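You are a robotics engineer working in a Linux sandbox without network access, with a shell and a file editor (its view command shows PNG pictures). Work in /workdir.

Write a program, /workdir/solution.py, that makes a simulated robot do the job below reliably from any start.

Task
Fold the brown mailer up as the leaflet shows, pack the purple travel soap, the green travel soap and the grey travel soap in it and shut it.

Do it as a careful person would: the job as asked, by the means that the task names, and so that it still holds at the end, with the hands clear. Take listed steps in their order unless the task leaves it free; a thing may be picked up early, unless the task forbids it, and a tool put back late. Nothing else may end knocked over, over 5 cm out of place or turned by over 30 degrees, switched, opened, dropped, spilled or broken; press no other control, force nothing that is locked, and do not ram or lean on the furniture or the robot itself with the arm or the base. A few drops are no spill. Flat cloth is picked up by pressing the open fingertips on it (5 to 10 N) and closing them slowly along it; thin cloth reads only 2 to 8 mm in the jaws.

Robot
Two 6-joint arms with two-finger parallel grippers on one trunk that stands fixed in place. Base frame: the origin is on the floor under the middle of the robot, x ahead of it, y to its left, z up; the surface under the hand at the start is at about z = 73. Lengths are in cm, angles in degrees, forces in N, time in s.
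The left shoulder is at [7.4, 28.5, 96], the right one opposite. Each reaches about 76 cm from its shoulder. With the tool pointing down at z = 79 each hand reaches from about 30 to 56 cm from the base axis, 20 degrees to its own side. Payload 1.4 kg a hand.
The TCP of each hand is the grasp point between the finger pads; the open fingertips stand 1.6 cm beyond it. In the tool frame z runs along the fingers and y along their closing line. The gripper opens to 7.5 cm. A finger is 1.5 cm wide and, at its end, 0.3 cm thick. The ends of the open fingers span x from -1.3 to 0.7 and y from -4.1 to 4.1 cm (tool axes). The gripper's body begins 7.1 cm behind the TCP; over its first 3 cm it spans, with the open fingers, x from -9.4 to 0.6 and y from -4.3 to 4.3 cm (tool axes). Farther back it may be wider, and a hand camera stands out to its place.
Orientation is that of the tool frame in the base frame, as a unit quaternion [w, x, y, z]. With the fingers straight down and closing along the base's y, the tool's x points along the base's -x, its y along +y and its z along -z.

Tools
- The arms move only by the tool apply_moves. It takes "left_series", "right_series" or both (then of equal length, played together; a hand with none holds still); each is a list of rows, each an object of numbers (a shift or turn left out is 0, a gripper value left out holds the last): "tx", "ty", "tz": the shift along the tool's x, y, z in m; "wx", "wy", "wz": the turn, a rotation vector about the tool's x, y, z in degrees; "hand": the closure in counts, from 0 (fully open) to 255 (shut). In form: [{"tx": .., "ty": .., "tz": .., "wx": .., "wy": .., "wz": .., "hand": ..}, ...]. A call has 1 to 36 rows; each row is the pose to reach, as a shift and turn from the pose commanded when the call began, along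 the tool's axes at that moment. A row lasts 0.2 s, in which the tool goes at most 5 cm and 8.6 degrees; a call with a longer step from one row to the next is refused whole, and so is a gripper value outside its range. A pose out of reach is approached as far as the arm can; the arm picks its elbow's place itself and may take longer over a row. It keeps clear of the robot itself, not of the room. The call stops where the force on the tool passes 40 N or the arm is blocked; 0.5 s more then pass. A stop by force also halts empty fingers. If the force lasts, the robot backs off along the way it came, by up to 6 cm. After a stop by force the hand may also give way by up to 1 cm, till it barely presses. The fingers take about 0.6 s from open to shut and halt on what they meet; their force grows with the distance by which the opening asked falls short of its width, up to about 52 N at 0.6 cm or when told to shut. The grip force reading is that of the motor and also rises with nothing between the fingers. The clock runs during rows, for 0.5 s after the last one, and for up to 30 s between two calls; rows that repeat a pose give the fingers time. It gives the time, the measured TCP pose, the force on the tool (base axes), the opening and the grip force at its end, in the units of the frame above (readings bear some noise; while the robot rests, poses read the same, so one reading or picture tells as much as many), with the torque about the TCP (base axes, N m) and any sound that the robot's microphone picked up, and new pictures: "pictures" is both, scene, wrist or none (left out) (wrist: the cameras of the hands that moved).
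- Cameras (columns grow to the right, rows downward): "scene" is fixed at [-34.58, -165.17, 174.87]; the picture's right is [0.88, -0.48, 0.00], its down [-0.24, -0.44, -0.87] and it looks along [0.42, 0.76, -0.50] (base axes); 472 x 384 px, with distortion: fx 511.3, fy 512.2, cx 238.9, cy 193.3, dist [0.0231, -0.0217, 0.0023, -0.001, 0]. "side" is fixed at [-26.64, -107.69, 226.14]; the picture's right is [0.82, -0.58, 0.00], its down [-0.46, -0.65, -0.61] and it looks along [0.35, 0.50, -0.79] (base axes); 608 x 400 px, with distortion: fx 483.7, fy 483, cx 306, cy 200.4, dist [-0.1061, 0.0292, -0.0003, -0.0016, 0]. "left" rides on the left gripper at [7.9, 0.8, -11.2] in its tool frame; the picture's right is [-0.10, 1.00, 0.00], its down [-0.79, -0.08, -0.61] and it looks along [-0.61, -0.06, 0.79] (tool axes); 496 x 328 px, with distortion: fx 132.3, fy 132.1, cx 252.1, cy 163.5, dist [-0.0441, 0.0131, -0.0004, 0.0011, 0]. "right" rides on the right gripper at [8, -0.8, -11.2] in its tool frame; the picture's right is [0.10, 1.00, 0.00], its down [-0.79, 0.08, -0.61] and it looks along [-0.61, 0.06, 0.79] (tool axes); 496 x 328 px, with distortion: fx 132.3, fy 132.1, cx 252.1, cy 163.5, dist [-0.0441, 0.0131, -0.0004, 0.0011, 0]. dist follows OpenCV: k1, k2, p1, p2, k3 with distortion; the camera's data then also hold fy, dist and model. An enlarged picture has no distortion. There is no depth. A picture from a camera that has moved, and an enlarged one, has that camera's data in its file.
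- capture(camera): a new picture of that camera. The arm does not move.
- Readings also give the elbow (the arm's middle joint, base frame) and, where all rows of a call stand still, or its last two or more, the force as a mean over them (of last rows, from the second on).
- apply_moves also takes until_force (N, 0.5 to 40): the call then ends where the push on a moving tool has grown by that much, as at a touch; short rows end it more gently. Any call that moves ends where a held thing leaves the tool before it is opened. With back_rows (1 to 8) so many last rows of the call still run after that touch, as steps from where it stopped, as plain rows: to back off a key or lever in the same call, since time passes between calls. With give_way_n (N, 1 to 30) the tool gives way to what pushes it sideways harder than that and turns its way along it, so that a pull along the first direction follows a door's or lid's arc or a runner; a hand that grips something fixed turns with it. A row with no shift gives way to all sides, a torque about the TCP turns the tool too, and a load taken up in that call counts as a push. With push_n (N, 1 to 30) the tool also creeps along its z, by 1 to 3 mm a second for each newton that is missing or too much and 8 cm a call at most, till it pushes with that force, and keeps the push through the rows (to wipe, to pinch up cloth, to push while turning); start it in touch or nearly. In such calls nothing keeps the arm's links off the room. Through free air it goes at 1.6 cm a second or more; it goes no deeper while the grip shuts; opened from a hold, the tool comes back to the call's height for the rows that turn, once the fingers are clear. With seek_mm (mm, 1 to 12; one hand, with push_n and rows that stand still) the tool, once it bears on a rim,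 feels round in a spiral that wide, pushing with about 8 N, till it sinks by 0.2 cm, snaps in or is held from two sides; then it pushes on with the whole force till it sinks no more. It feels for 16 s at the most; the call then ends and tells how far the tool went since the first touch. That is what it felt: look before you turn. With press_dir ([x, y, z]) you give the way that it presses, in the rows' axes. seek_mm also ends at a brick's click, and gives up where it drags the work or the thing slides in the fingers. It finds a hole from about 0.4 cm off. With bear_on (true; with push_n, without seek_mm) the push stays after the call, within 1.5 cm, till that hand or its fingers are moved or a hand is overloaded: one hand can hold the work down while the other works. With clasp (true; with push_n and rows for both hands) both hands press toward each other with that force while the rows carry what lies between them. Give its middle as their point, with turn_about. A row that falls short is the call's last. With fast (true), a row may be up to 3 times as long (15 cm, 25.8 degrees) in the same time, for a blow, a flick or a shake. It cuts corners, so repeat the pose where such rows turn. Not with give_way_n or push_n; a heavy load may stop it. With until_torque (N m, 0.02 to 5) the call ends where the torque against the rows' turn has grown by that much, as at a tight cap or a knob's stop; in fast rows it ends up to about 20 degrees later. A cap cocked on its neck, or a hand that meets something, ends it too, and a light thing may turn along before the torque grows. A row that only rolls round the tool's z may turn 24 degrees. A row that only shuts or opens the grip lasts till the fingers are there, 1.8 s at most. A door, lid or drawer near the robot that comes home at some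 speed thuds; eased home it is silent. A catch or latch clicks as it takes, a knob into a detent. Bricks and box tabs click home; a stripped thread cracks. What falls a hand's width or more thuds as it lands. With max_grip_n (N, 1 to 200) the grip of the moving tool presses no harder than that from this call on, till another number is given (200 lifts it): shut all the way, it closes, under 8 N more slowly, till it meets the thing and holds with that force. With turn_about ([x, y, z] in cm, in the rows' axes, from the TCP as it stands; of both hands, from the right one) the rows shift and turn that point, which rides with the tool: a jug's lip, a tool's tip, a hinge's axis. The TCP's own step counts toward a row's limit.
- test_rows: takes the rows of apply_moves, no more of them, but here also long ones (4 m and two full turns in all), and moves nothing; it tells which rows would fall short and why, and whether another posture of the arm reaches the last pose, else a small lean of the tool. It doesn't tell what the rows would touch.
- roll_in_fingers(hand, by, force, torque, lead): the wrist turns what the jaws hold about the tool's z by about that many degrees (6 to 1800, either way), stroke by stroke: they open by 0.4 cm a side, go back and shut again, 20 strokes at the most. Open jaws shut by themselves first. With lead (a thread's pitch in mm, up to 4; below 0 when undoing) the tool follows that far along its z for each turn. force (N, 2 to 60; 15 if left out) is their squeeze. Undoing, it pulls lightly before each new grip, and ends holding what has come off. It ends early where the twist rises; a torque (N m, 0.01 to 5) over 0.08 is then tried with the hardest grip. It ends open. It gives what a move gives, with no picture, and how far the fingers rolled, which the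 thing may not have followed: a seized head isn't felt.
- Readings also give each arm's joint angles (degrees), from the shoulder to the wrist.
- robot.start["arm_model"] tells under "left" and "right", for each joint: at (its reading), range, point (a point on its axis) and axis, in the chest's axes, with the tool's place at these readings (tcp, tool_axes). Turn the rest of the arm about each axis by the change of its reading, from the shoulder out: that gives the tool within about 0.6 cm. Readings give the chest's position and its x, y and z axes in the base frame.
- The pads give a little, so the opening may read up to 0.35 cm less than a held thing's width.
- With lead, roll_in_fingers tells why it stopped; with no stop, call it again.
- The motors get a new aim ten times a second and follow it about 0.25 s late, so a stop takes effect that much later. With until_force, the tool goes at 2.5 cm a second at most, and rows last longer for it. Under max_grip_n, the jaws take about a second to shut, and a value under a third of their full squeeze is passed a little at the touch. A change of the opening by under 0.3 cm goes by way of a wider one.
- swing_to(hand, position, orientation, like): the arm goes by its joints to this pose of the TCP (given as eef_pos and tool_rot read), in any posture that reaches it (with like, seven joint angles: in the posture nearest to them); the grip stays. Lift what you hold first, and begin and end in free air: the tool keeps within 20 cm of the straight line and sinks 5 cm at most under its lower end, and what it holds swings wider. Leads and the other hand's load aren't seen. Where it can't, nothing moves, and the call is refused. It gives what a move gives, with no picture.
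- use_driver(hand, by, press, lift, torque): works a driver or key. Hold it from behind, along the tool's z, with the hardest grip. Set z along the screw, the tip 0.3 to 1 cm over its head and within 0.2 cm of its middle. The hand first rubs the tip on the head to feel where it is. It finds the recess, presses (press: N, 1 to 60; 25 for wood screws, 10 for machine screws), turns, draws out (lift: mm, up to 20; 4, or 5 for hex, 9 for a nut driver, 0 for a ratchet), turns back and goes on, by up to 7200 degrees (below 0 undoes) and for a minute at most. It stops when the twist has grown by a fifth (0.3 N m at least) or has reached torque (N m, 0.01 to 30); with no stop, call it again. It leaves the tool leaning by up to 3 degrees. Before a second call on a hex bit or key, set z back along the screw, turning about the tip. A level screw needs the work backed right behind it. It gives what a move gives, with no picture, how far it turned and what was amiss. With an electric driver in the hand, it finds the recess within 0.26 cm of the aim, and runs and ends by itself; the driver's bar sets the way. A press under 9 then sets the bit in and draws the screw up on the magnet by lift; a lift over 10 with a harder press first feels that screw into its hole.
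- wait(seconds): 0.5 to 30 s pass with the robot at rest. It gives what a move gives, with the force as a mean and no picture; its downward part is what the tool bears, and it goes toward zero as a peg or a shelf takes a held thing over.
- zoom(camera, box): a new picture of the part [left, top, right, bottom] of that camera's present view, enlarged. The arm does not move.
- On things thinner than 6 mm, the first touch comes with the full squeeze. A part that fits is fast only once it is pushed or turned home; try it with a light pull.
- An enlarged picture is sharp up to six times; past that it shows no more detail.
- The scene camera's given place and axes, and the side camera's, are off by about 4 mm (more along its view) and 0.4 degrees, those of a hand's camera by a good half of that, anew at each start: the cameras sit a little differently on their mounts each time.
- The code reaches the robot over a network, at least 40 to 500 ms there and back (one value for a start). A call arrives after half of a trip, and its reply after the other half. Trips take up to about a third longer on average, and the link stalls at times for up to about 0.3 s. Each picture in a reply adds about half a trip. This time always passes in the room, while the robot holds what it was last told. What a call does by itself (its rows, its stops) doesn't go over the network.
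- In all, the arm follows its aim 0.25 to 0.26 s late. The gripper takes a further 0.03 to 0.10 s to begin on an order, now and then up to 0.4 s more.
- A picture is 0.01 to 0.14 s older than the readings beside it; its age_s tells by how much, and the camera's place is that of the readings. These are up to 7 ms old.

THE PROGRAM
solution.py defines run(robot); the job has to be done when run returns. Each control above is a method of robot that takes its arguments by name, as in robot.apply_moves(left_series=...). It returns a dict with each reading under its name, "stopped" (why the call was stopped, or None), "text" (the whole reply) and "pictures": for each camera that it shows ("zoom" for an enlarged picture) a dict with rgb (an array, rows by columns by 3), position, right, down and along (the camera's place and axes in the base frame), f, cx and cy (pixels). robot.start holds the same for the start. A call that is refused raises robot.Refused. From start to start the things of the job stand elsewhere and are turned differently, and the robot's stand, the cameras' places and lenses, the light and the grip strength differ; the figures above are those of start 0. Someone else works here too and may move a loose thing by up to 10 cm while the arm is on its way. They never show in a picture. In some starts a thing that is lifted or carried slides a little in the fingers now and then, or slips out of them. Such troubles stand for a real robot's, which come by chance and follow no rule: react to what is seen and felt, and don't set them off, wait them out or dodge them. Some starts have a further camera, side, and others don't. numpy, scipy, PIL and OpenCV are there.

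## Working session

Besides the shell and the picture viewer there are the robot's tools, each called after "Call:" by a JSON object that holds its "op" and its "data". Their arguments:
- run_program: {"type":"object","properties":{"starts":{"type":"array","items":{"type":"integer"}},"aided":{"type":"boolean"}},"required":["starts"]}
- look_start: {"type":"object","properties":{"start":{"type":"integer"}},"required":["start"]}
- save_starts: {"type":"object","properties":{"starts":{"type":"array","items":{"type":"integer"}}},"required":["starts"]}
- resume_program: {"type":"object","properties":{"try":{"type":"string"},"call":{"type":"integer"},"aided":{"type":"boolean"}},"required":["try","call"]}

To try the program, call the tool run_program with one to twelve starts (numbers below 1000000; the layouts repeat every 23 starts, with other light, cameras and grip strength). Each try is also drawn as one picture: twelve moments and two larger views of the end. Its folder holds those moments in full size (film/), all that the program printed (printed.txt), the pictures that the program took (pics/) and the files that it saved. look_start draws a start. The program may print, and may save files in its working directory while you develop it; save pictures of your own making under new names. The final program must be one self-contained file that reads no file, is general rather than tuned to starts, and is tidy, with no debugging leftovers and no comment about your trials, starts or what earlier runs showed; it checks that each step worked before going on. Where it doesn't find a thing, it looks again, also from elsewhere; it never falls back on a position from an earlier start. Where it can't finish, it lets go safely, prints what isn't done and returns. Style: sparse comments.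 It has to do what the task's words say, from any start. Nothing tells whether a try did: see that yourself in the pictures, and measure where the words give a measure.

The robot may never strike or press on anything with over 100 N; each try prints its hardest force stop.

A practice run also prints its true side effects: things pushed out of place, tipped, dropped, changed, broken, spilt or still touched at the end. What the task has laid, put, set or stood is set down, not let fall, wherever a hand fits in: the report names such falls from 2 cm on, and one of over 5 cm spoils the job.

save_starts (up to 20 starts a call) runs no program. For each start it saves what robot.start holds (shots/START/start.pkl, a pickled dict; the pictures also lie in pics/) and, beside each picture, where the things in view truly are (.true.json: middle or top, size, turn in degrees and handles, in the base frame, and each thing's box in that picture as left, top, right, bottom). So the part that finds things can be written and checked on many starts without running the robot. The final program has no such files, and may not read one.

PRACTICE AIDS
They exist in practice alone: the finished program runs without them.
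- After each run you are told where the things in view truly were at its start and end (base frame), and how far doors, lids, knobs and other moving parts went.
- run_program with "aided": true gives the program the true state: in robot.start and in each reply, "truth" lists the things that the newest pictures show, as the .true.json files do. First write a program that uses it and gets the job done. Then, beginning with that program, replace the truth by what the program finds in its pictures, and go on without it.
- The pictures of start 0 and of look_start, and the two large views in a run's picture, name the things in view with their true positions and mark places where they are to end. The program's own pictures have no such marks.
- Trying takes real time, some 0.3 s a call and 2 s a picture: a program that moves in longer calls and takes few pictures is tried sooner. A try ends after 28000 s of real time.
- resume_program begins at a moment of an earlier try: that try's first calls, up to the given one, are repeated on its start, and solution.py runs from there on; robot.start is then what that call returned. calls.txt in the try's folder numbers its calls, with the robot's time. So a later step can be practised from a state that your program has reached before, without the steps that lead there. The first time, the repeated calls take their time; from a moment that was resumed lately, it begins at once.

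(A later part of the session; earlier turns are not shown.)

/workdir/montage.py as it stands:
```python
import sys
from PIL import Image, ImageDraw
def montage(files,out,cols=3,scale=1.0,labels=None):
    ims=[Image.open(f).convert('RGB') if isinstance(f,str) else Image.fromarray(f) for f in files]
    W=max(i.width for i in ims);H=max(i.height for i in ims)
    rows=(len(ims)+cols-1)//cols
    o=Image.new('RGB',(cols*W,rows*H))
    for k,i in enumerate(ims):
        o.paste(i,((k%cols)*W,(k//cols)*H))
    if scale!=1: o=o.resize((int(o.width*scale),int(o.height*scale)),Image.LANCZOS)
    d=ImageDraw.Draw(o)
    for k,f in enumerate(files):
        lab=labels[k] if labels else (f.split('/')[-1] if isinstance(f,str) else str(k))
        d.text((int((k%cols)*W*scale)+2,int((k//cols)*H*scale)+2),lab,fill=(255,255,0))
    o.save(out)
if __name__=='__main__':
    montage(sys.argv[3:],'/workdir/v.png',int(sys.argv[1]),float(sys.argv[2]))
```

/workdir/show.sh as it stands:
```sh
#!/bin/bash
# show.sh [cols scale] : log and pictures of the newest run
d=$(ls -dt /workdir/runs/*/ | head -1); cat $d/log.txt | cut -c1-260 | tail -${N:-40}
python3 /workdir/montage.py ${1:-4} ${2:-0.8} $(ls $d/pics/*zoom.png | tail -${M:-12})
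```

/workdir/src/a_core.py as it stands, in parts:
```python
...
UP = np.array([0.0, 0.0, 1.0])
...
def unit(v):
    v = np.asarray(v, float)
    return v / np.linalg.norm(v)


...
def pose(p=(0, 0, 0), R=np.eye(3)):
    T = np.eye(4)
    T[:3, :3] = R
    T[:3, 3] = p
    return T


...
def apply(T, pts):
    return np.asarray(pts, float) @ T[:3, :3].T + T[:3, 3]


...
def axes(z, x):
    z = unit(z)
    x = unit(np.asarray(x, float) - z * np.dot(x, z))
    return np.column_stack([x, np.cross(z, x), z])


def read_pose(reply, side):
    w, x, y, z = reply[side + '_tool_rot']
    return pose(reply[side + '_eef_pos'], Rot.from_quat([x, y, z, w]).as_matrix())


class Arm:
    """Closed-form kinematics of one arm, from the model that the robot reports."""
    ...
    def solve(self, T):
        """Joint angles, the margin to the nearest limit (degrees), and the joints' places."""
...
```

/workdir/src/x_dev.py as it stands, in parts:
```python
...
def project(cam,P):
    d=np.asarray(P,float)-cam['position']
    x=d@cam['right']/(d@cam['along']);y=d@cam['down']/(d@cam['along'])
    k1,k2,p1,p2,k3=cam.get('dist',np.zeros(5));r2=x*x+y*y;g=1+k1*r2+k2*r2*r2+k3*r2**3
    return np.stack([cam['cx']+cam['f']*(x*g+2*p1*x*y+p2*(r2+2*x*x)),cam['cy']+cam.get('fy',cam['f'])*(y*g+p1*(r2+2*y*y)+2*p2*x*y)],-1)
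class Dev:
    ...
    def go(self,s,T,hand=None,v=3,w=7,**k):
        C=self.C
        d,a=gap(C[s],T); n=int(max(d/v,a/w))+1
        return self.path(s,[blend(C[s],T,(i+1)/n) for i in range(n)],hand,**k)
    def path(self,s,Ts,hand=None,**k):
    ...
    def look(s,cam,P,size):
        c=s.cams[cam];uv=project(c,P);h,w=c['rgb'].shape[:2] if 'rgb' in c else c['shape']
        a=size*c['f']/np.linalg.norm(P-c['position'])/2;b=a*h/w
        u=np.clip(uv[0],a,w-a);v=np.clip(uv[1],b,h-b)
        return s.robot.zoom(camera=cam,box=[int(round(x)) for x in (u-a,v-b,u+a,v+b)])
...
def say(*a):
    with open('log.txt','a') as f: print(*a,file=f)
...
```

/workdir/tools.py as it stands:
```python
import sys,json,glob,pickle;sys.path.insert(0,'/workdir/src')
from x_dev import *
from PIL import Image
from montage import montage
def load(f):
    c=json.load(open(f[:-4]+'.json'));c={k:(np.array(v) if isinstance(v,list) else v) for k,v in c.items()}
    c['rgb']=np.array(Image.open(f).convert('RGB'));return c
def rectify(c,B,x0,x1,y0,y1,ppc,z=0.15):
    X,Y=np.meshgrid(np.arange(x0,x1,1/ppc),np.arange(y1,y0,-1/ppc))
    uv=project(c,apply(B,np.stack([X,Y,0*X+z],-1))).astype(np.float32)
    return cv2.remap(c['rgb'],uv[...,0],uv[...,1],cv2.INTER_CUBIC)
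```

View /workdir/v.png

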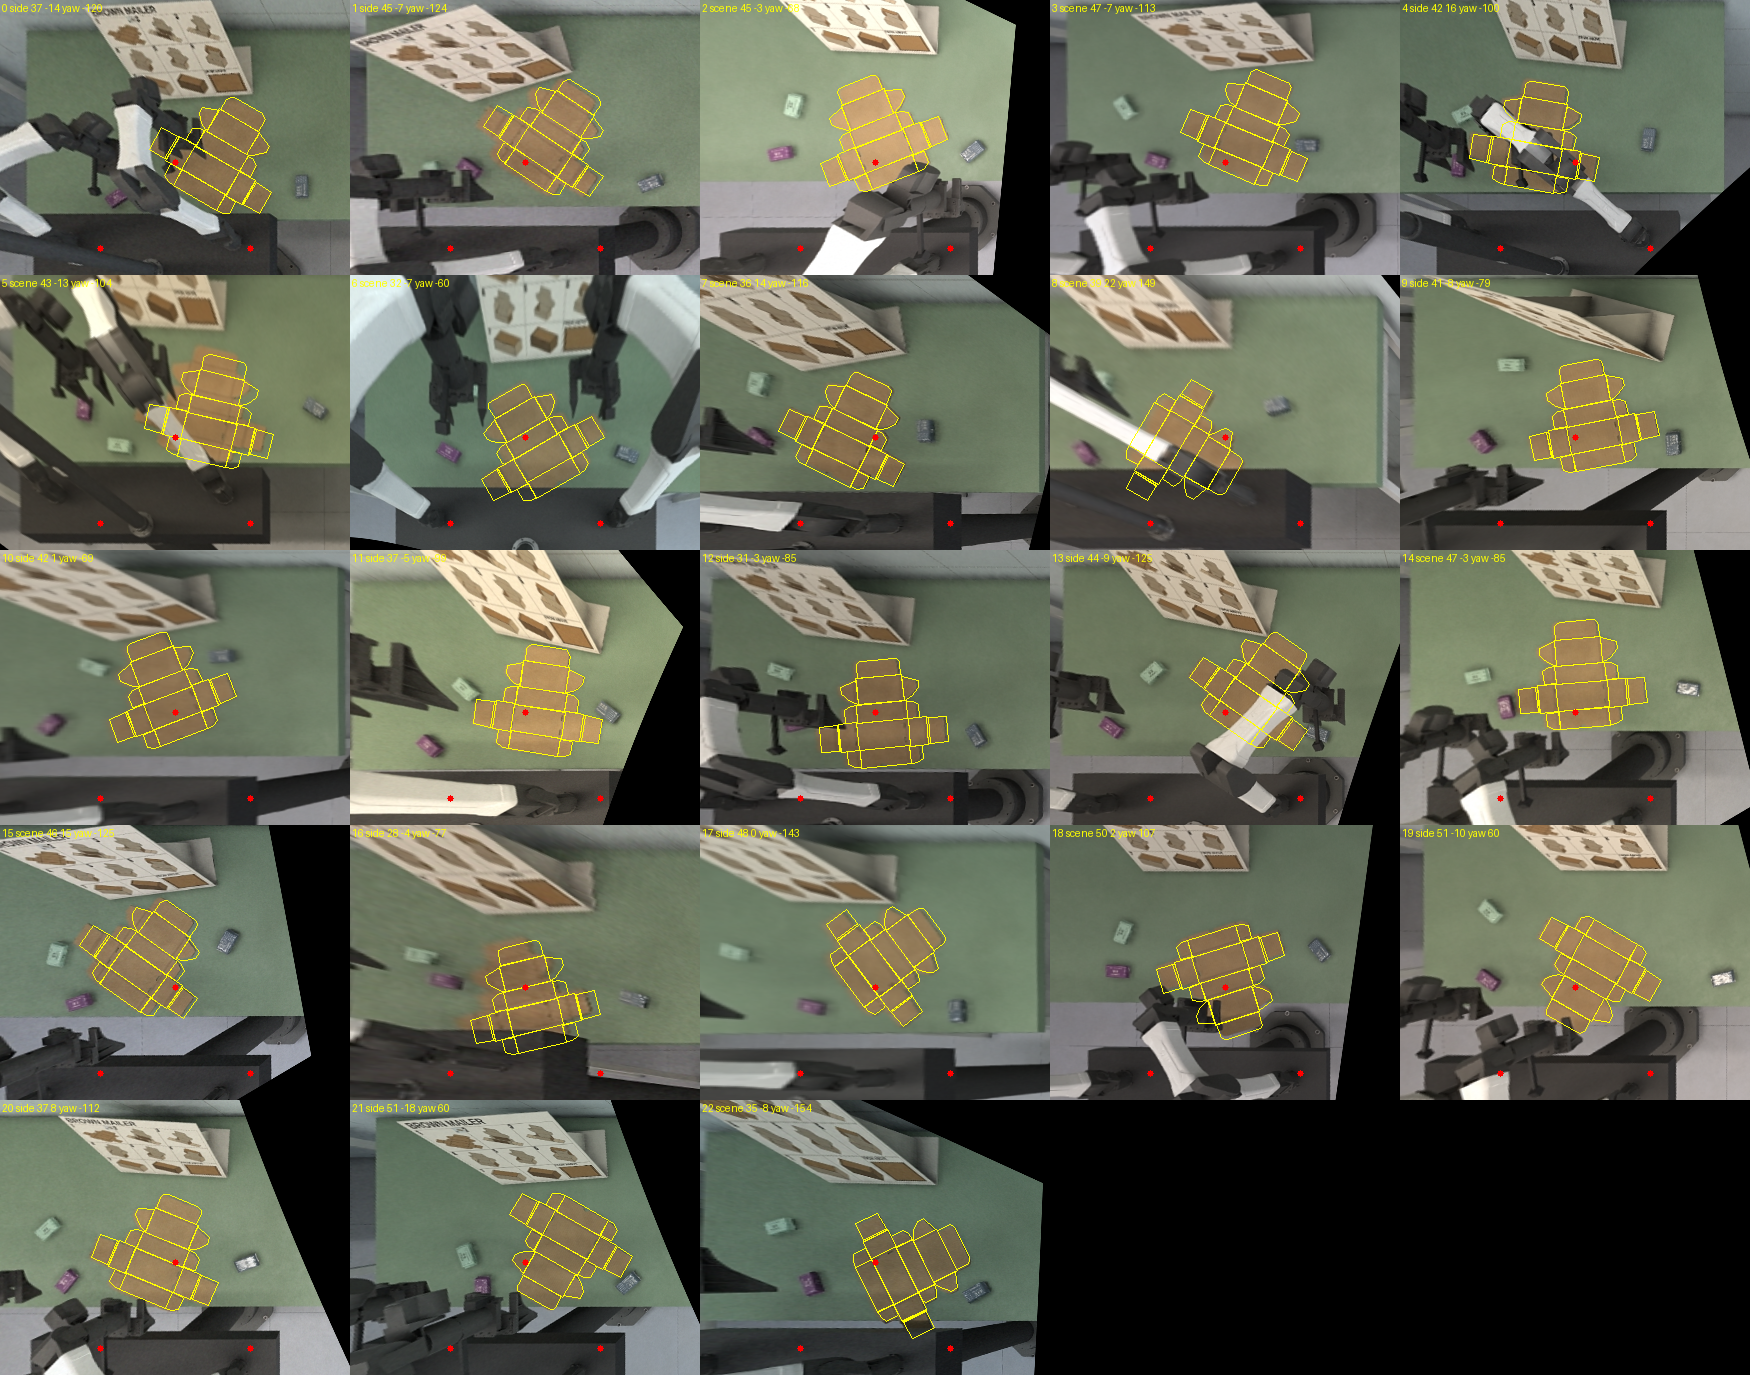

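View /workdir/runs/024_start14/film.png

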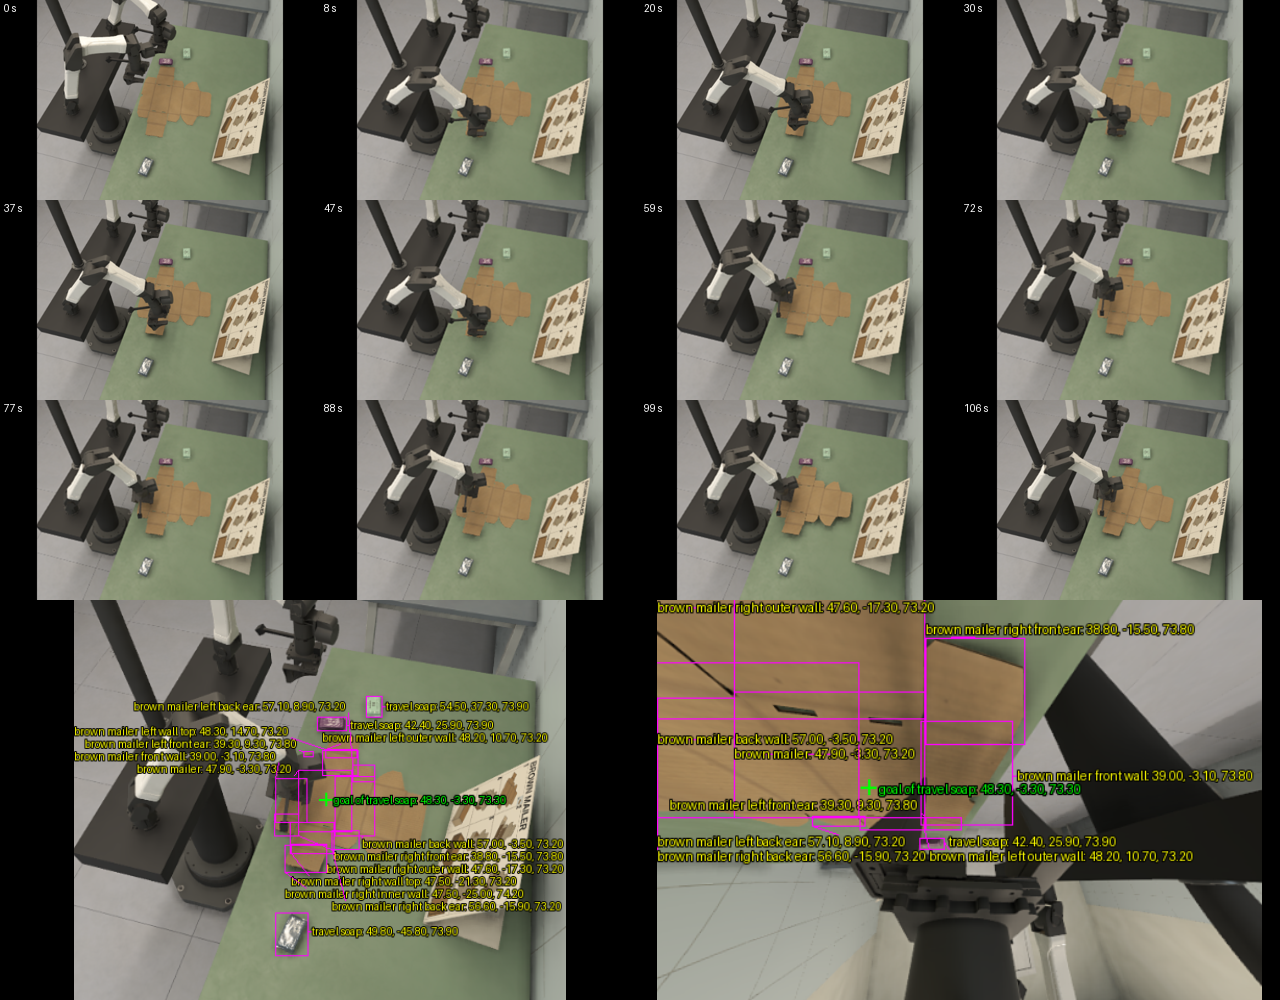

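```bash
cd /workdir; python3 montage.py 3 1.0 runs/003_start0/pics/00[1-7]_zoom.png; cp v.png v2.png; python3 lay.py
```

```text
(no output)
```

View /workdir/v2.png

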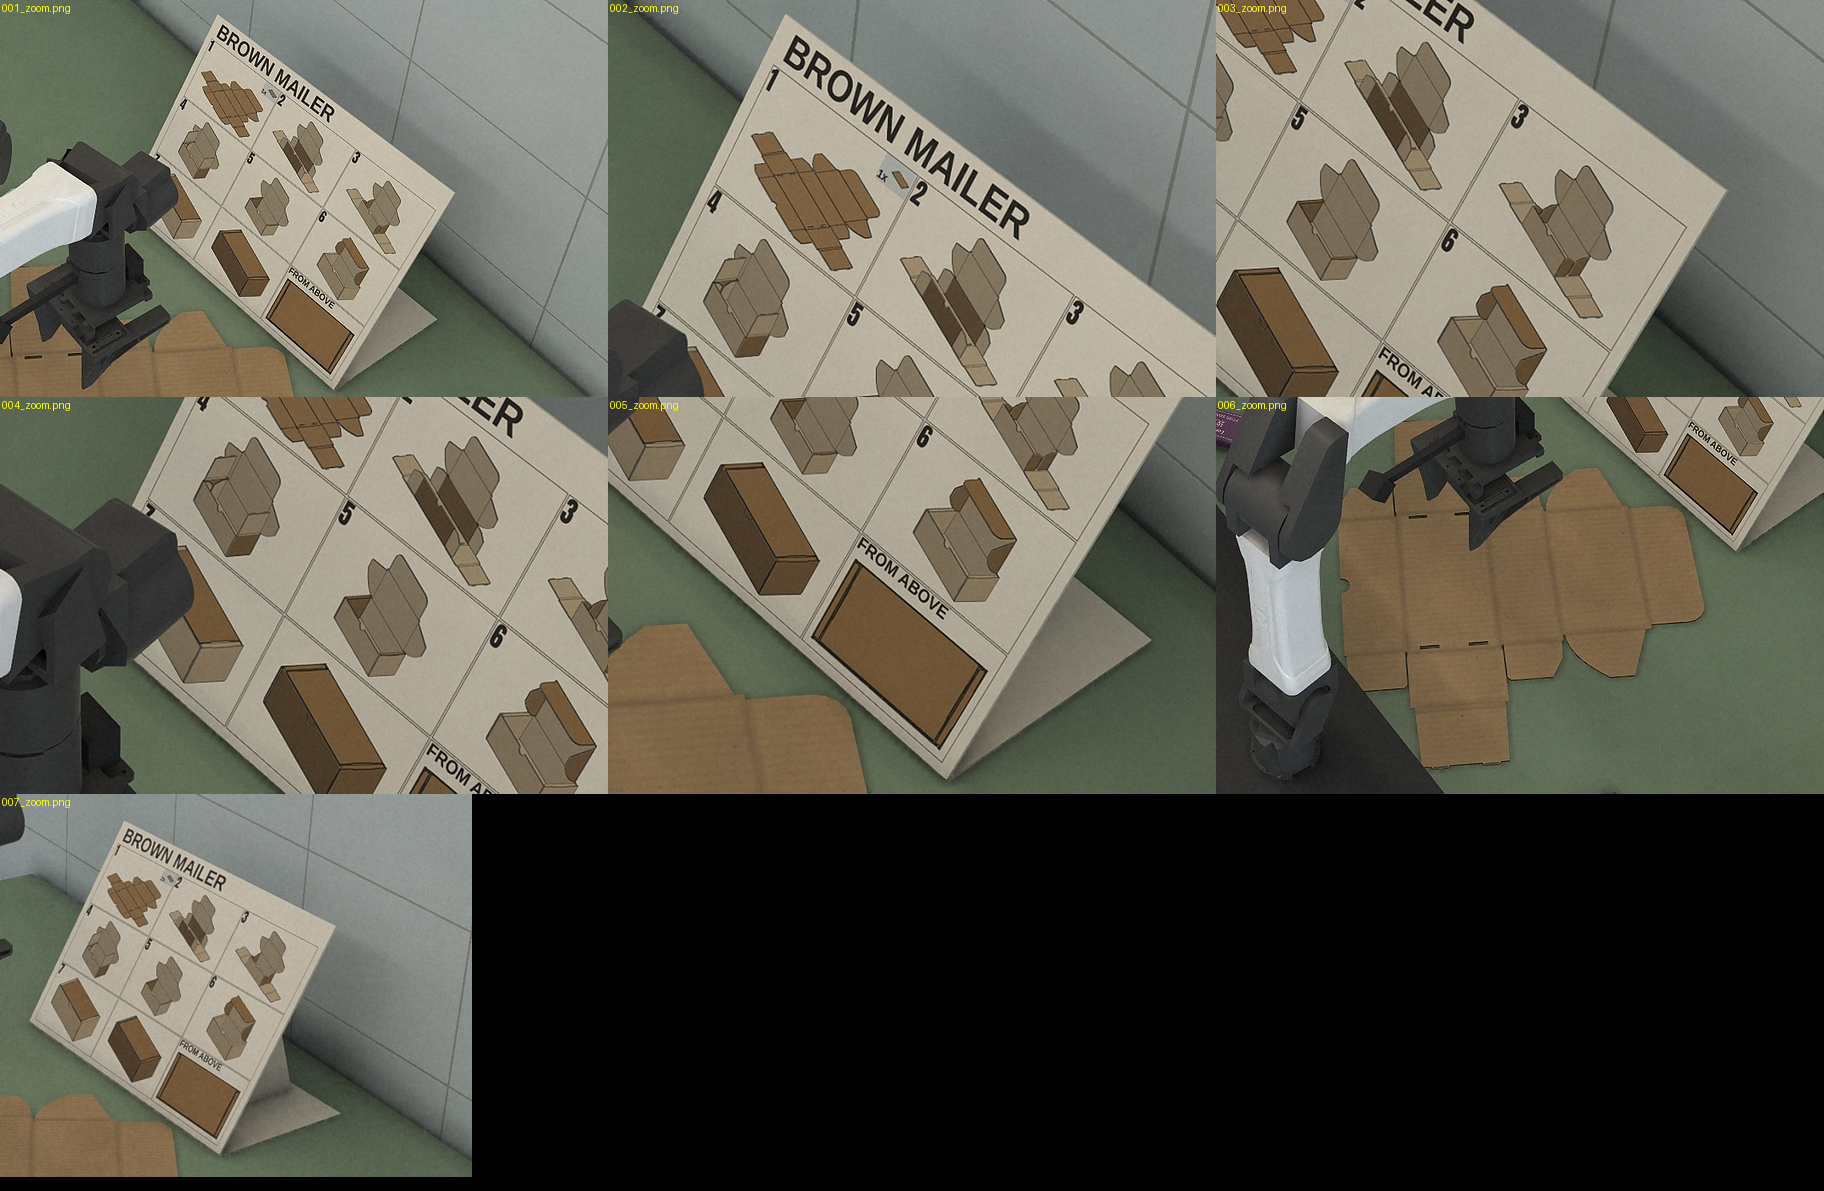

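```bash
cd /workdir; cat > solution.py <<'EOF'
import sys,os,pickle
sys.path.insert(0,'/workdir/src')
from c_vis0 import *
from x_dev import *
def run(robot):
    d=Dev(robot)
    say({k:(v['position'],v['along']) for k,v in d.cams.items()})
    d.go('left',pose([30,35,100],axes(-UP,[-1,0,0])))
    P=np.array([42,-22,100.0])
    c=d.cams['scene'];v=unit(P-c['position'])
    h=unit(np.cross(v,UP));dn=unit(np.cross(v,h))
    say(v,h,dn)
    for x in (-h,h,v,-v):
        T=pose(P,axes(dn,x))
        q,m,_=Arm(robot.start,'right').solve(T);say(q,m)
        if m<2: continue
        d.go('right',T,w=8)
        for hand in (0,255):
            d.path('right',[T],hand=hand)
            d.look('scene',apply(T,[-2,0,-9]),36)
    r=robot.test_rows(right_series=[dict(tx=0.1),dict(tz=0.3),dict(tx=0.6),dict(ty=0.5),dict(ty=-0.5)])
    say({k:v for k,v in r.items() if k!='pictures'})
EOF
```

```text
(no output)
```

Call:
{"op": "run_program", "data": {"starts": [0]}}

```text
start 0: the program ran to its end; ended at 3 s after 2 calls; force stops 0; side effects: none; picture: runs/025_start0/film.png
truly, at the start (base frame, cm): brown mailer middle [37.0, -14.1, 73.1], turned -120.0 degrees; travel soap middle [26.4, 22.5, 73.9], turned 124.0 degrees; brown mailer inside top [37.3, -14.3, 73.3], turned -120.0 degrees; travel soap middle [52.2, 17.6, 73.9], turned -81.0 degrees; travel soap middle [30.6, -50.7, 73.9], turned 1.0 degrees; brown mailer left front ear middle [35.5, 1.1, 73.1], turned to -0.0 degrees (shut 90.0, open 0.0); brown mailer front wall middle [29.2, -9.5, 73.1], turned to -0.0 degrees (shut 90.0, open 0.0); brown mailer right outer wall middle [29.9, -26.1, 73.1], turned to -0.0 degrees (shut 90.0, open 0.0); brown mailer right wall top middle [27.9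, -29.6, 73.1], turned to 0.0 degrees (shut 90.0, open 0.0); brown mailer left outer wall middle [44.0, -2.0, 73.1], turned to -0.0 degrees (shut 90.0, open 0.0); brown mailer right front ear middle [23.0, -20.3, 73.1], turned to -0.0 degrees (shut 90.0, open 0.0); brown mailer right back ear middle [38.4, -29.2, 73.1], turned to 0.0 degrees (shut 90.0, open 0.0); brown mailer right inner wall middle [25.9, -33.0, 73.1], turned to 0.0 degrees (shut 90.0, open 0.0); brown mailer left wall top middle [46.0, 1.5, 73.1], turned to 0.0 degrees (shut 90.0, open 0.0); brown mailer left inner wall middle [48.0, 4.9, 73.1], turned to 0.0 degrees (shut 90.0, open 0.0); brown mailer back wall middle [44.8, -18.6, 73.1], turned to -0.0 degrees (shut 90.0, open 0.0)
truly, at the end (base frame, cm): brown mailer middle [37.0, -14.1, 73.1], turned -120.0 degrees; travel soap middle [26.4, 22.5, 73.9], turned 124.0 degrees; brown mailer inside top [37.3, -14.3, 73.3], turned -120.0 degrees; travel soap middle [52.2, 17.6, 73.9], turned -81.0 degrees; travel soap middle [30.6, -50.7, 73.9], turned 1.0 degrees; brown mailer right outer wall middle [29.9, -26.1, 73.1], turned to -0.0 degrees (shut 90.0, open 0.0); brown mailer right wall top middle [27.9, -29.6, 73.1], turned to 0.0 degrees (shut 90.0, open 0.0); brown mailer right front ear middle [23.0, -20.3, 73.1], turned to -0.0 degrees (shut 90.0, open 0.0); brown mailer right back ear middle [38.4, -29.2, 73.1], turned to 0.0 degrees (shut 90.0, open 0.0); brown mailer right inner wall middle [25.9, -33.0, 73.1], turned to 0.0 degrees (shut 90.0, open 0.0); brown mailer front wall middle [29.2, -9.5, 73.1], turned to -0.0 degrees (shut 90.0, open 0.0); brown mailer back wall middle [44.8, -18.6, 73.1], turned to -0.0 degrees (shut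 90.0, open 0.0); brown mailer right lid wing middle [46.4, -33.3, 73.1], turned to 0.0 degrees (shut 90.0, open 0.0); brown mailer lid middle [52.5, -23.1, 73.1], turned to -0.0 degrees (shut 90.0, open 0.0); brown mailer left front ear middle [35.5, 1.1, 73.1], turned to -0.0 degrees (shut 90.0, open 0.0); brown mailer left outer wall middle [44.0, -2.0, 73.1], turned to -0.0 degrees (shut 90.0, open 0.0)
truly, parts that move: brown mailer left front ear turns from 90 (shut) to 0 (open) degrees: -0 at the start, -0 to -0 on the way, -0 at the end; brown mailer front wall turns from 90 (shut) to 0 (open) degrees: -0 at the start, -0 to -0 on the way, -0 at the end; brown mailer right outer wall turns from 90 (shut) to 0 (open) degrees: -0 at the start, -0 to -0 on the way, -0 at the end; brown mailer right wall top turns from 90 (shut) to 0 (open) degrees: 0 at the start, 0 to 0 on the way, 0 at the end; brown mailer left outer wall turns from 90 (shut) to 0 (open) degrees: -0 at the start, -0 to -0 on the way, -0 at the end; brown mailer right front ear turns from 90 (shut) to 0 (open) degrees: -0 at the start, -0 to -0 on the way, -0 at the end; brown mailer right back ear turns from 90 (shut) to 0 (open) degrees: 0 at the start, 0 to 0 on the way, 0 at the end; brown mailer right inner wall turns from 90 (shut) to 0 (open) degrees: 0 at the start, 0 to 0 on the way, 0 at the end
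```

```bash
cd /workdir; ./show.sh 4 1; tail -1 $(ls -dt runs/*/|head -1)log.txt
```

```text
{'scene': (array([ -34.58, -165.17,  174.87]), array([ 0.418 ,  0.7585, -0.5   ])), 'right': (array([ 23.35, -24.88, 111.11]), array([ 0.6081,  0.0637, -0.7913])), 'left': (array([ 19.03,   3.32, 105.5 ]), array([ 0.6059, -0.0537, -0.7938])), 'side': (array([ 
left [ 30.  35. 100.] err [0.05 0.05 0.02] [0.6 0.1 0.2] [-1.8, -1.1, -0.4] 7.5 None 3.0 []
[ 0.42831169  0.80074933 -0.41874766] [ 0.88178285 -0.47165559  0.        ] [-0.19750468 -0.36924451 -0.90810264]
[ 15.63478739  59.9007961   13.74903144 124.04429647 107.59902819  46.53709129] -36.04429646532526
[  24.63903063   33.60717194   60.93601112  105.62033617  104.67204265 -124.59658969] -17.620336170131566
[ 15.87792337  33.69817494  56.27908352 107.79016025 107.52498231 136.77999956] -19.790160251412345
[ 23.24103847  56.47941171  24.85344743 118.48080291 105.14994569 -35.95614677] -30.480802911412397
{'stopped': None, 'text': "right hand would fall short: row 3, 4, 5 (row 3: the arm would meet the robot's body; short by 62.1 cm and 0.0 degrees; no clear posture reaches the last pose from here; it does with the tool turned by [-30.0, 0.0, 0.0] degrees about
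{'stopped': None, 'text': "right hand would fall short: row 3, 4, 5 (row 3: the arm would meet the robot's body; short by 62.1 cm and 0.0 degrees; no clear posture reaches the last pose from here; it does with the tool turned by [-30.0, 0.0, 0.0] degrees about the base axes)", 'right hand would fall short': "row 3, 4, 5 (row 3: the arm would meet the robot's body; short by 62.1 cm and 0.0 degrees; no clear posture reaches the last pose from here; it does with the tool turned by [-30.0, 0.0, 0.0] degrees about the base axes)"}ls: cannot access '/workdir/runs/025_start0//pics/*zoom.png': No such file or directory
Traceback (most recent call last):
  File "/workdir/montage.py", line 17, in <module>
    montage(sys.argv[3:],'/workdir/v.png',int(sys.argv[1]),float(sys.argv[2]))
    ~~~~~~~^^^^^^^^^^^^^^^^^^^^^^^^^^^^^^^^^^^^^^^^^^^^^^^^^^^^^^^^^^^^^^^^^^^
  File "/workdir/montage.py", line 5, in montage
    W=max(i.width for i in ims);H=max(i.height for i in ims)
ValueError: max() iterable argument is empty
```

View /workdir/v.png

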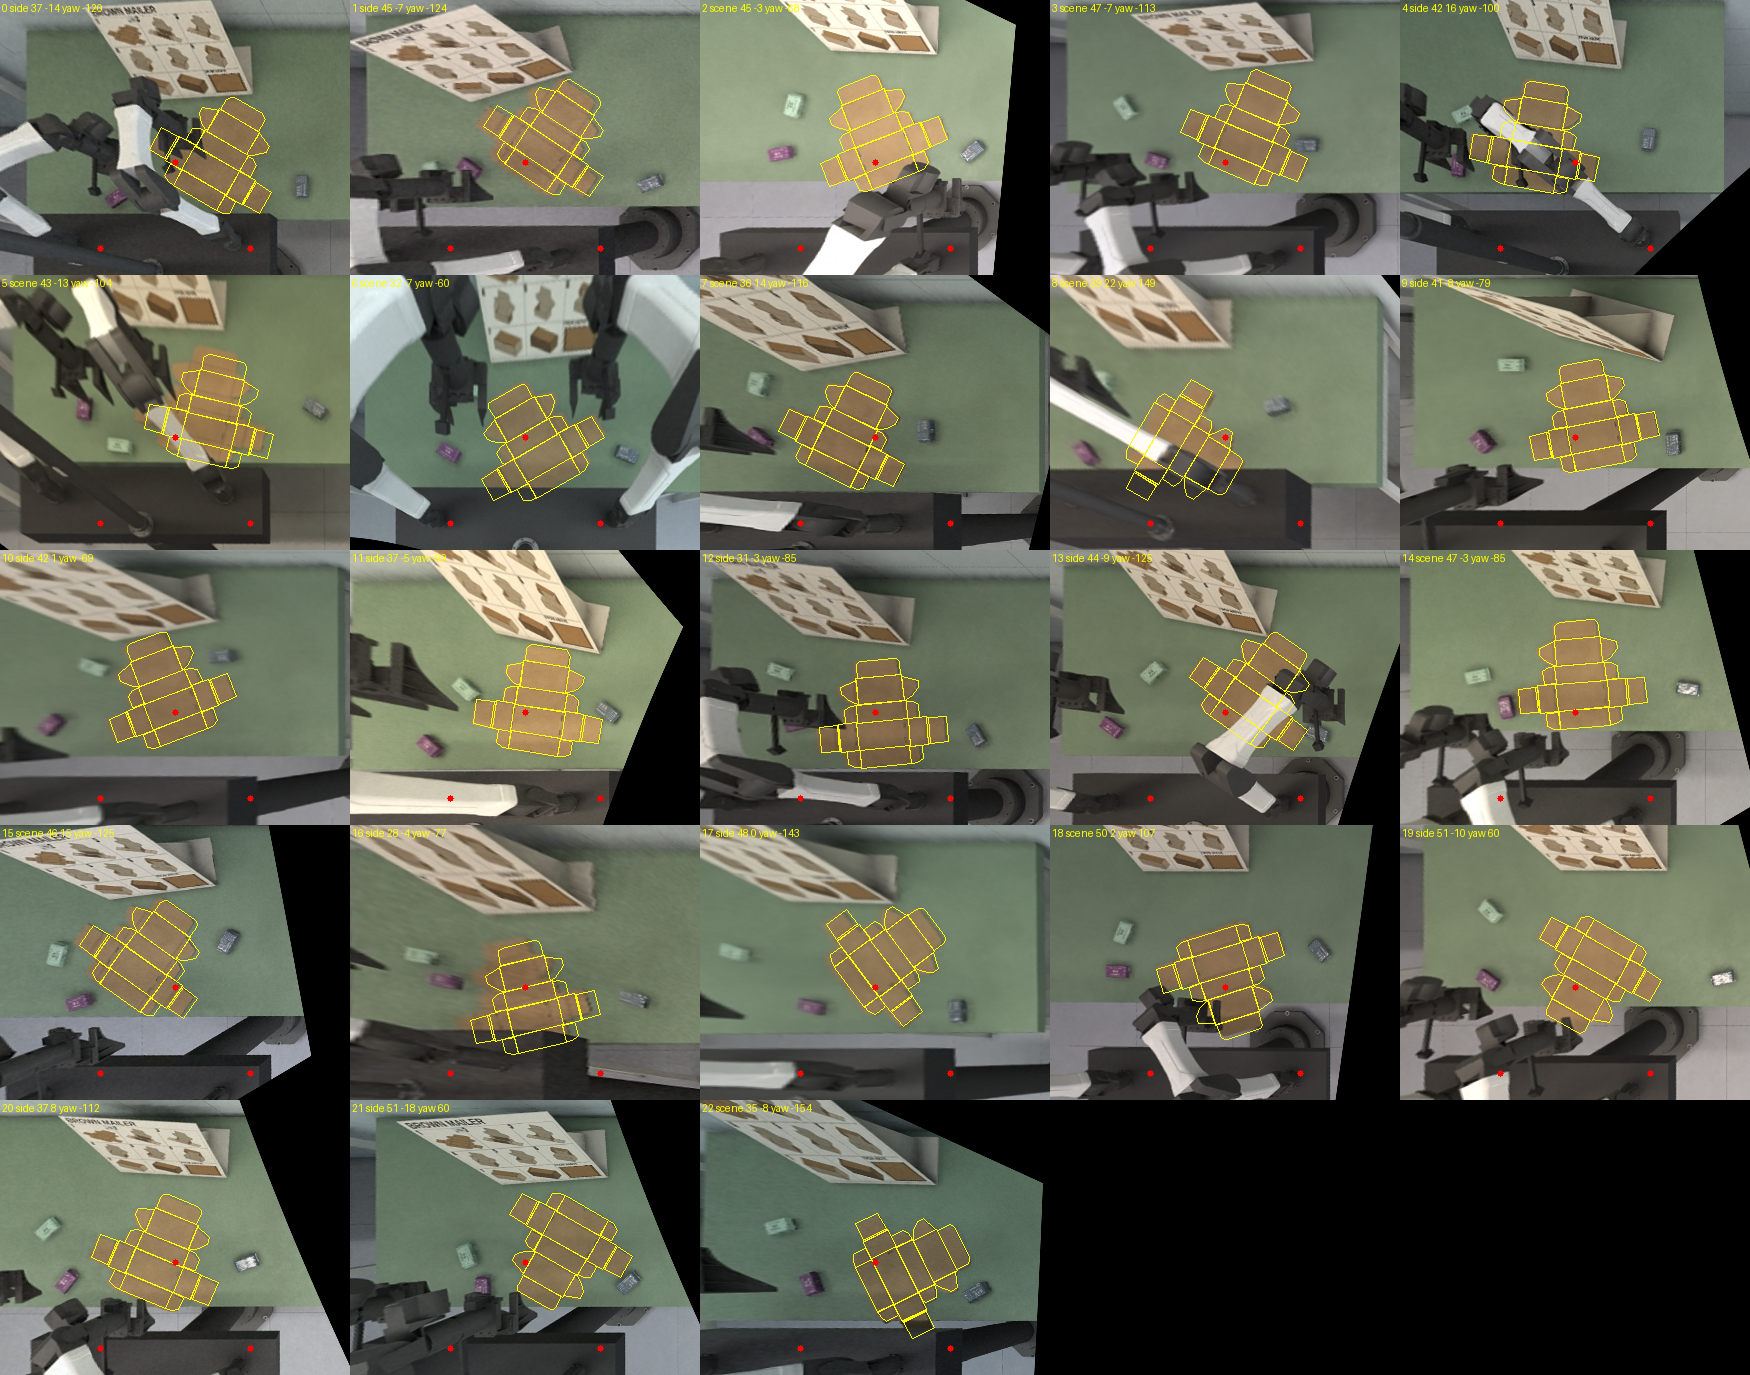

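```bash
cd /workdir; cat > solution.py <<'EOF'
import sys,os,pickle
sys.path.insert(0,'/workdir/src')
from c_vis0 import *
from x_dev import *
def run(robot):
    d=Dev(robot)
    d.go('left',pose([30,35,100],axes(-UP,[-1,0,0])))
    P=np.array([40,-42,84.0])
    c=d.cams['scene'];v=unit(P-c['position'])
    h=unit(np.cross(v,UP));f=np.cross(UP,h)
    for x in (-h,-f):
        T=pose(P,axes(-UP,x))
        q,m,_=Arm(robot.start,'right').solve(T);say(q,m)
        if m<2: continue
        d.go('right',T,w=8)
        for hand in (0,255):
            d.path('right',[T],hand=hand)
            d.look('scene',apply(T,[-2,0,-9]),36)
            d.look('side',apply(T,[-2,0,-9]),36)
EOF
sed -i 's/^python3 \/workdir\/montage.py/rm -f \/workdir\/v.png; python3 \/workdir\/montage.py/' show.sh
```

```text
(no output)
```

Call:
{"op": "run_program", "data": {"starts": [0], "aided": true}}

```text
start 0: the program ran to its end; ended at 16 s after 15 calls; force stops 0; side effects: none; picture: runs/026_start0/film.png
truly, at the start (base frame, cm): brown mailer middle [37.0, -14.1, 73.1], turned -120.0 degrees; travel soap middle [26.4, 22.5, 73.9], turned 124.0 degrees; brown mailer inside top [37.3, -14.3, 73.3], turned -120.0 degrees; travel soap middle [52.2, 17.6, 73.9], turned -81.0 degrees; travel soap middle [30.6, -50.7, 73.9], turned 1.0 degrees; brown mailer left front ear middle [35.5, 1.1, 73.1], turned to -0.0 degrees (shut 90.0, open 0.0); brown mailer front wall middle [29.2, -9.5, 73.1], turned to -0.0 degrees (shut 90.0, open 0.0); brown mailer right outer wall middle [29.9, -26.1, 73.1], turned to -0.0 degrees (shut 90.0, open 0.0); brown mailer right wall top middle [27.9, -29.6, 73.1], turned to 0.0 degrees (shut 90.0, open 0.0); brown mailer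 left outer wall middle [44.0, -2.0, 73.1], turned to -0.0 degrees (shut 90.0, open 0.0); brown mailer right front ear middle [23.0, -20.3, 73.1], turned to -0.0 degrees (shut 90.0, open 0.0); brown mailer right back ear middle [38.4, -29.2, 73.1], turned to 0.0 degrees (shut 90.0, open 0.0); brown mailer right inner wall middle [25.9, -33.0, 73.1], turned to 0.0 degrees (shut 90.0, open 0.0); brown mailer left wall top middle [46.0, 1.5, 73.1], turned to 0.0 degrees (shut 90.0, open 0.0); brown mailer left inner wall middle [48.0, 4.9, 73.1], turned to 0.0 degrees (shut 90.0, open 0.0); brown mailer back wall middle [44.8, -18.6, 73.1], turned to -0.0 degrees (shut 90.0, open 0.0)
truly, at the end (base frame, cm): brown mailer middle [37.0, -14.1, 73.1], turned -120.0 degrees; travel soap middle [26.4, 22.5, 73.9], turned 124.0 degrees; brown mailer inside top [37.3, -14.3, 73.3], turned -120.0 degrees; travel soap middle [52.2, 17.6, 73.9], turned -81.0 degrees; travel soap middle [30.6, -50.7, 73.9], turned 1.0 degrees; brown mailer right lid wing middle [46.4, -33.3, 73.1], turned to 0.0 degrees (shut 90.0, open 0.0); brown mailer right back ear middle [38.4, -29.2, 73.1], turned to 0.0 degrees (shut 90.0, open 0.0); brown mailer right inner wall middle [25.9, -33.0, 73.1], turned to 0.0 degrees (shut 90.0, open 0.0); brown mailer right wall top middle [27.9, -29.6, 73.1], turned to 0.0 degrees (shut 90.0, open 0.0); brown mailer right outer wall middle [29.9, -26.1, 73.1], turned to -0.0 degrees (shut 90.0, open 0.0); brown mailer lid middle [52.5, -23.1, 73.1], turned to -0.0 degrees (shut 90.0, open 0.0); brown mailer back wall middle [44.8, -18.6, 73.1], turned to -0.0 degrees (shut 90.0, open 0.0); brown mailer tuck flap middle [59.8, -27.4, 73.1], turned to -0.0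 degrees (shut 90.0, open 0.0); brown mailer right front ear middle [23.0, -20.3, 73.1], turned to -0.0 degrees (shut 90.0, open 0.0); brown mailer front wall middle [29.2, -9.5, 73.1], turned to -0.0 degrees (shut 90.0, open 0.0); brown mailer left lid wing middle [58.4, -12.8, 73.1], turned to 0.0 degrees (shut 90.0, open 0.0)
truly, parts that move: brown mailer left front ear turns from 90 (shut) to 0 (open) degrees: -0 at the start, -0 to -0 on the way, -0 at the end; brown mailer front wall turns from 90 (shut) to 0 (open) degrees: -0 at the start, -0 to -0 on the way, -0 at the end; brown mailer right outer wall turns from 90 (shut) to 0 (open) degrees: -0 at the start, -0 to -0 on the way, -0 at the end; brown mailer right wall top turns from 90 (shut) to 0 (open) degrees: 0 at the start, 0 to 0 on the way, 0 at the end; brown mailer left outer wall turns from 90 (shut) to 0 (open) degrees: -0 at the start, -0 to -0 on the way, -0 at the end; brown mailer right front ear turns from 90 (shut) to 0 (open) degrees: -0 at the start, -0 to -0 on the way, -0 at the end; brown mailer right back ear turns from 90 (shut) to 0 (open) degrees: 0 at the start, 0 to 0 on the way, 0 at the end; brown mailer right inner wall turns from 90 (shut) to 0 (open) degrees: 0 at the start, 0 to 0 on the way, 0 at the end
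```

```bash
cd /workdir; ./show.sh 4 0.8
```

```text
left [ 30.  35. 100.] err [0.05 0.05 0.02] [0.6 0.1 0.2] [-1.8, -1.1, -0.4] 7.5 None 3.0 []
[-20.68774557  34.83023216  91.4518267   53.71794114  90.          10.50735201] 34.28205885856663
right [ 40. -42.  84.] err [-0.18  0.13 -0.07] [0.  0.  0.3] [-2.6, 0.8, -0.4] 7.5 None 5.5 []
right [ 40. -42.  84.] err [-0.05  0.06 -0.03] [-0.2 -0.2  0.2] [-1.8, 0.7, 0.4] 7.5 None 6.4 []
right [ 40. -42.  84.] err [ 0.09  0.03 -0.12] [-0.  -0.1  0.1] [0.9, -0.3, 0.1] 0.0 None 8.5 []
[-12.75557074  28.5242507  101.56425812  49.91149118  90.         -71.56047315] 38.08850882202405
right [ 40. -42.  84.] err [ 0.06 -0.03 -0.14] [ 0.1  0.3 -0.2] [-0.7, 0.1, -1.0] 0.0 None 12.1 []
right [ 40. -42.  84.] err [-0.11  0.04 -0.12] [ 0.1  0.3 -0.1] [0.1, 0.1, -0.2] 7.47 None 13.4 []
right [ 40. -42.  84.] err [-0.03  0.04 -0.08] [-0.   0.3 -0.1] [-0.5, -0.5, -1.2] 0.0 None 15.2 []
```

View /workdir/v.png

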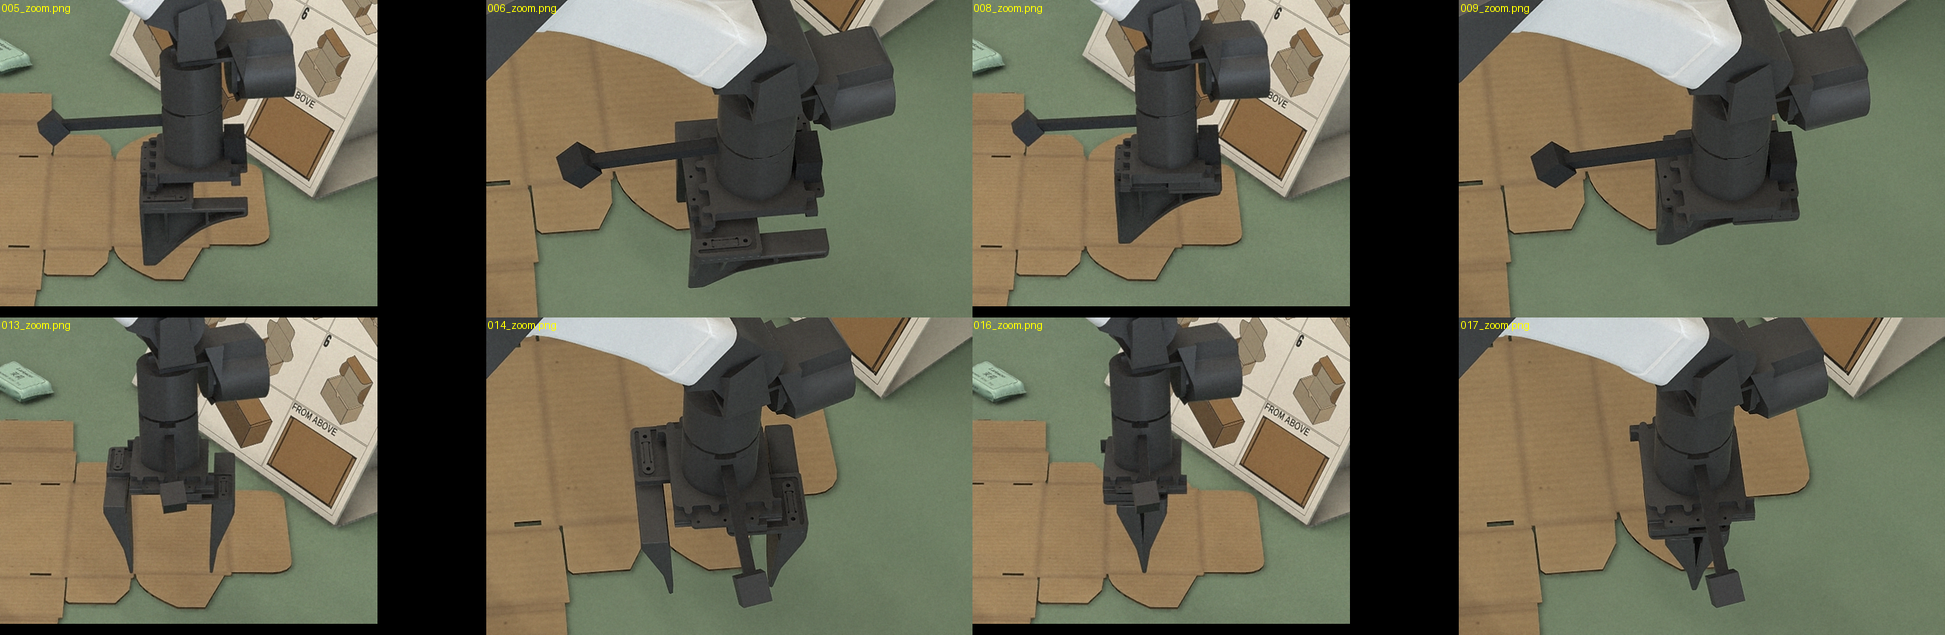

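```bash
cd /workdir; cat > g1.py <<'EOF'
from tools import *
import pickle
d='runs/026_start0/'
mv=[]
f=open(d+'moves.pkl','rb')
while True:
    try: mv.append(pickle.load(f))
    except EOFError: break
ims=[]
for pic,i,plane,off in (('005',2,'xz',None),('013',5,'yz',0.6),('016',6,'yz',0.6)):
    c=load(d+'pics/%s_zoom.png'%pic);T=read_pose(mv[i][2],'right')
    ppc=20
    a,z=np.meshgrid(np.arange(-14,12,1/ppc),np.arange(-24,4,1/ppc))
    if plane=='xz':
        s=np.sign((c['position']-T[:3,3])@T[:3,1]);P=np.stack([a,0*a+s*4.2,z],-1)
    else: P=np.stack([0*a+off,a,z],-1)
    uv=project(c,apply(T,P)).astype(np.float32)
    im=cv2.remap(c['rgb'],uv[...,0],uv[...,1],cv2.INTER_CUBIC)
    im=(255*(im/255.)**0.55).astype(np.uint8)
    for k in range(-14,12,2):
        for j in range(-24,4,2): cv2.circle(im,((k+14)*ppc,(j+24)*ppc),3 if k==0 and j==0 else 1,(255,0,0) if k%10 and j%10 else (255,255,0),-1)
    ims.append(im)
montage(ims,'v.png',3,1)
EOF
python3 g1.py
```

```text
(no output)
```

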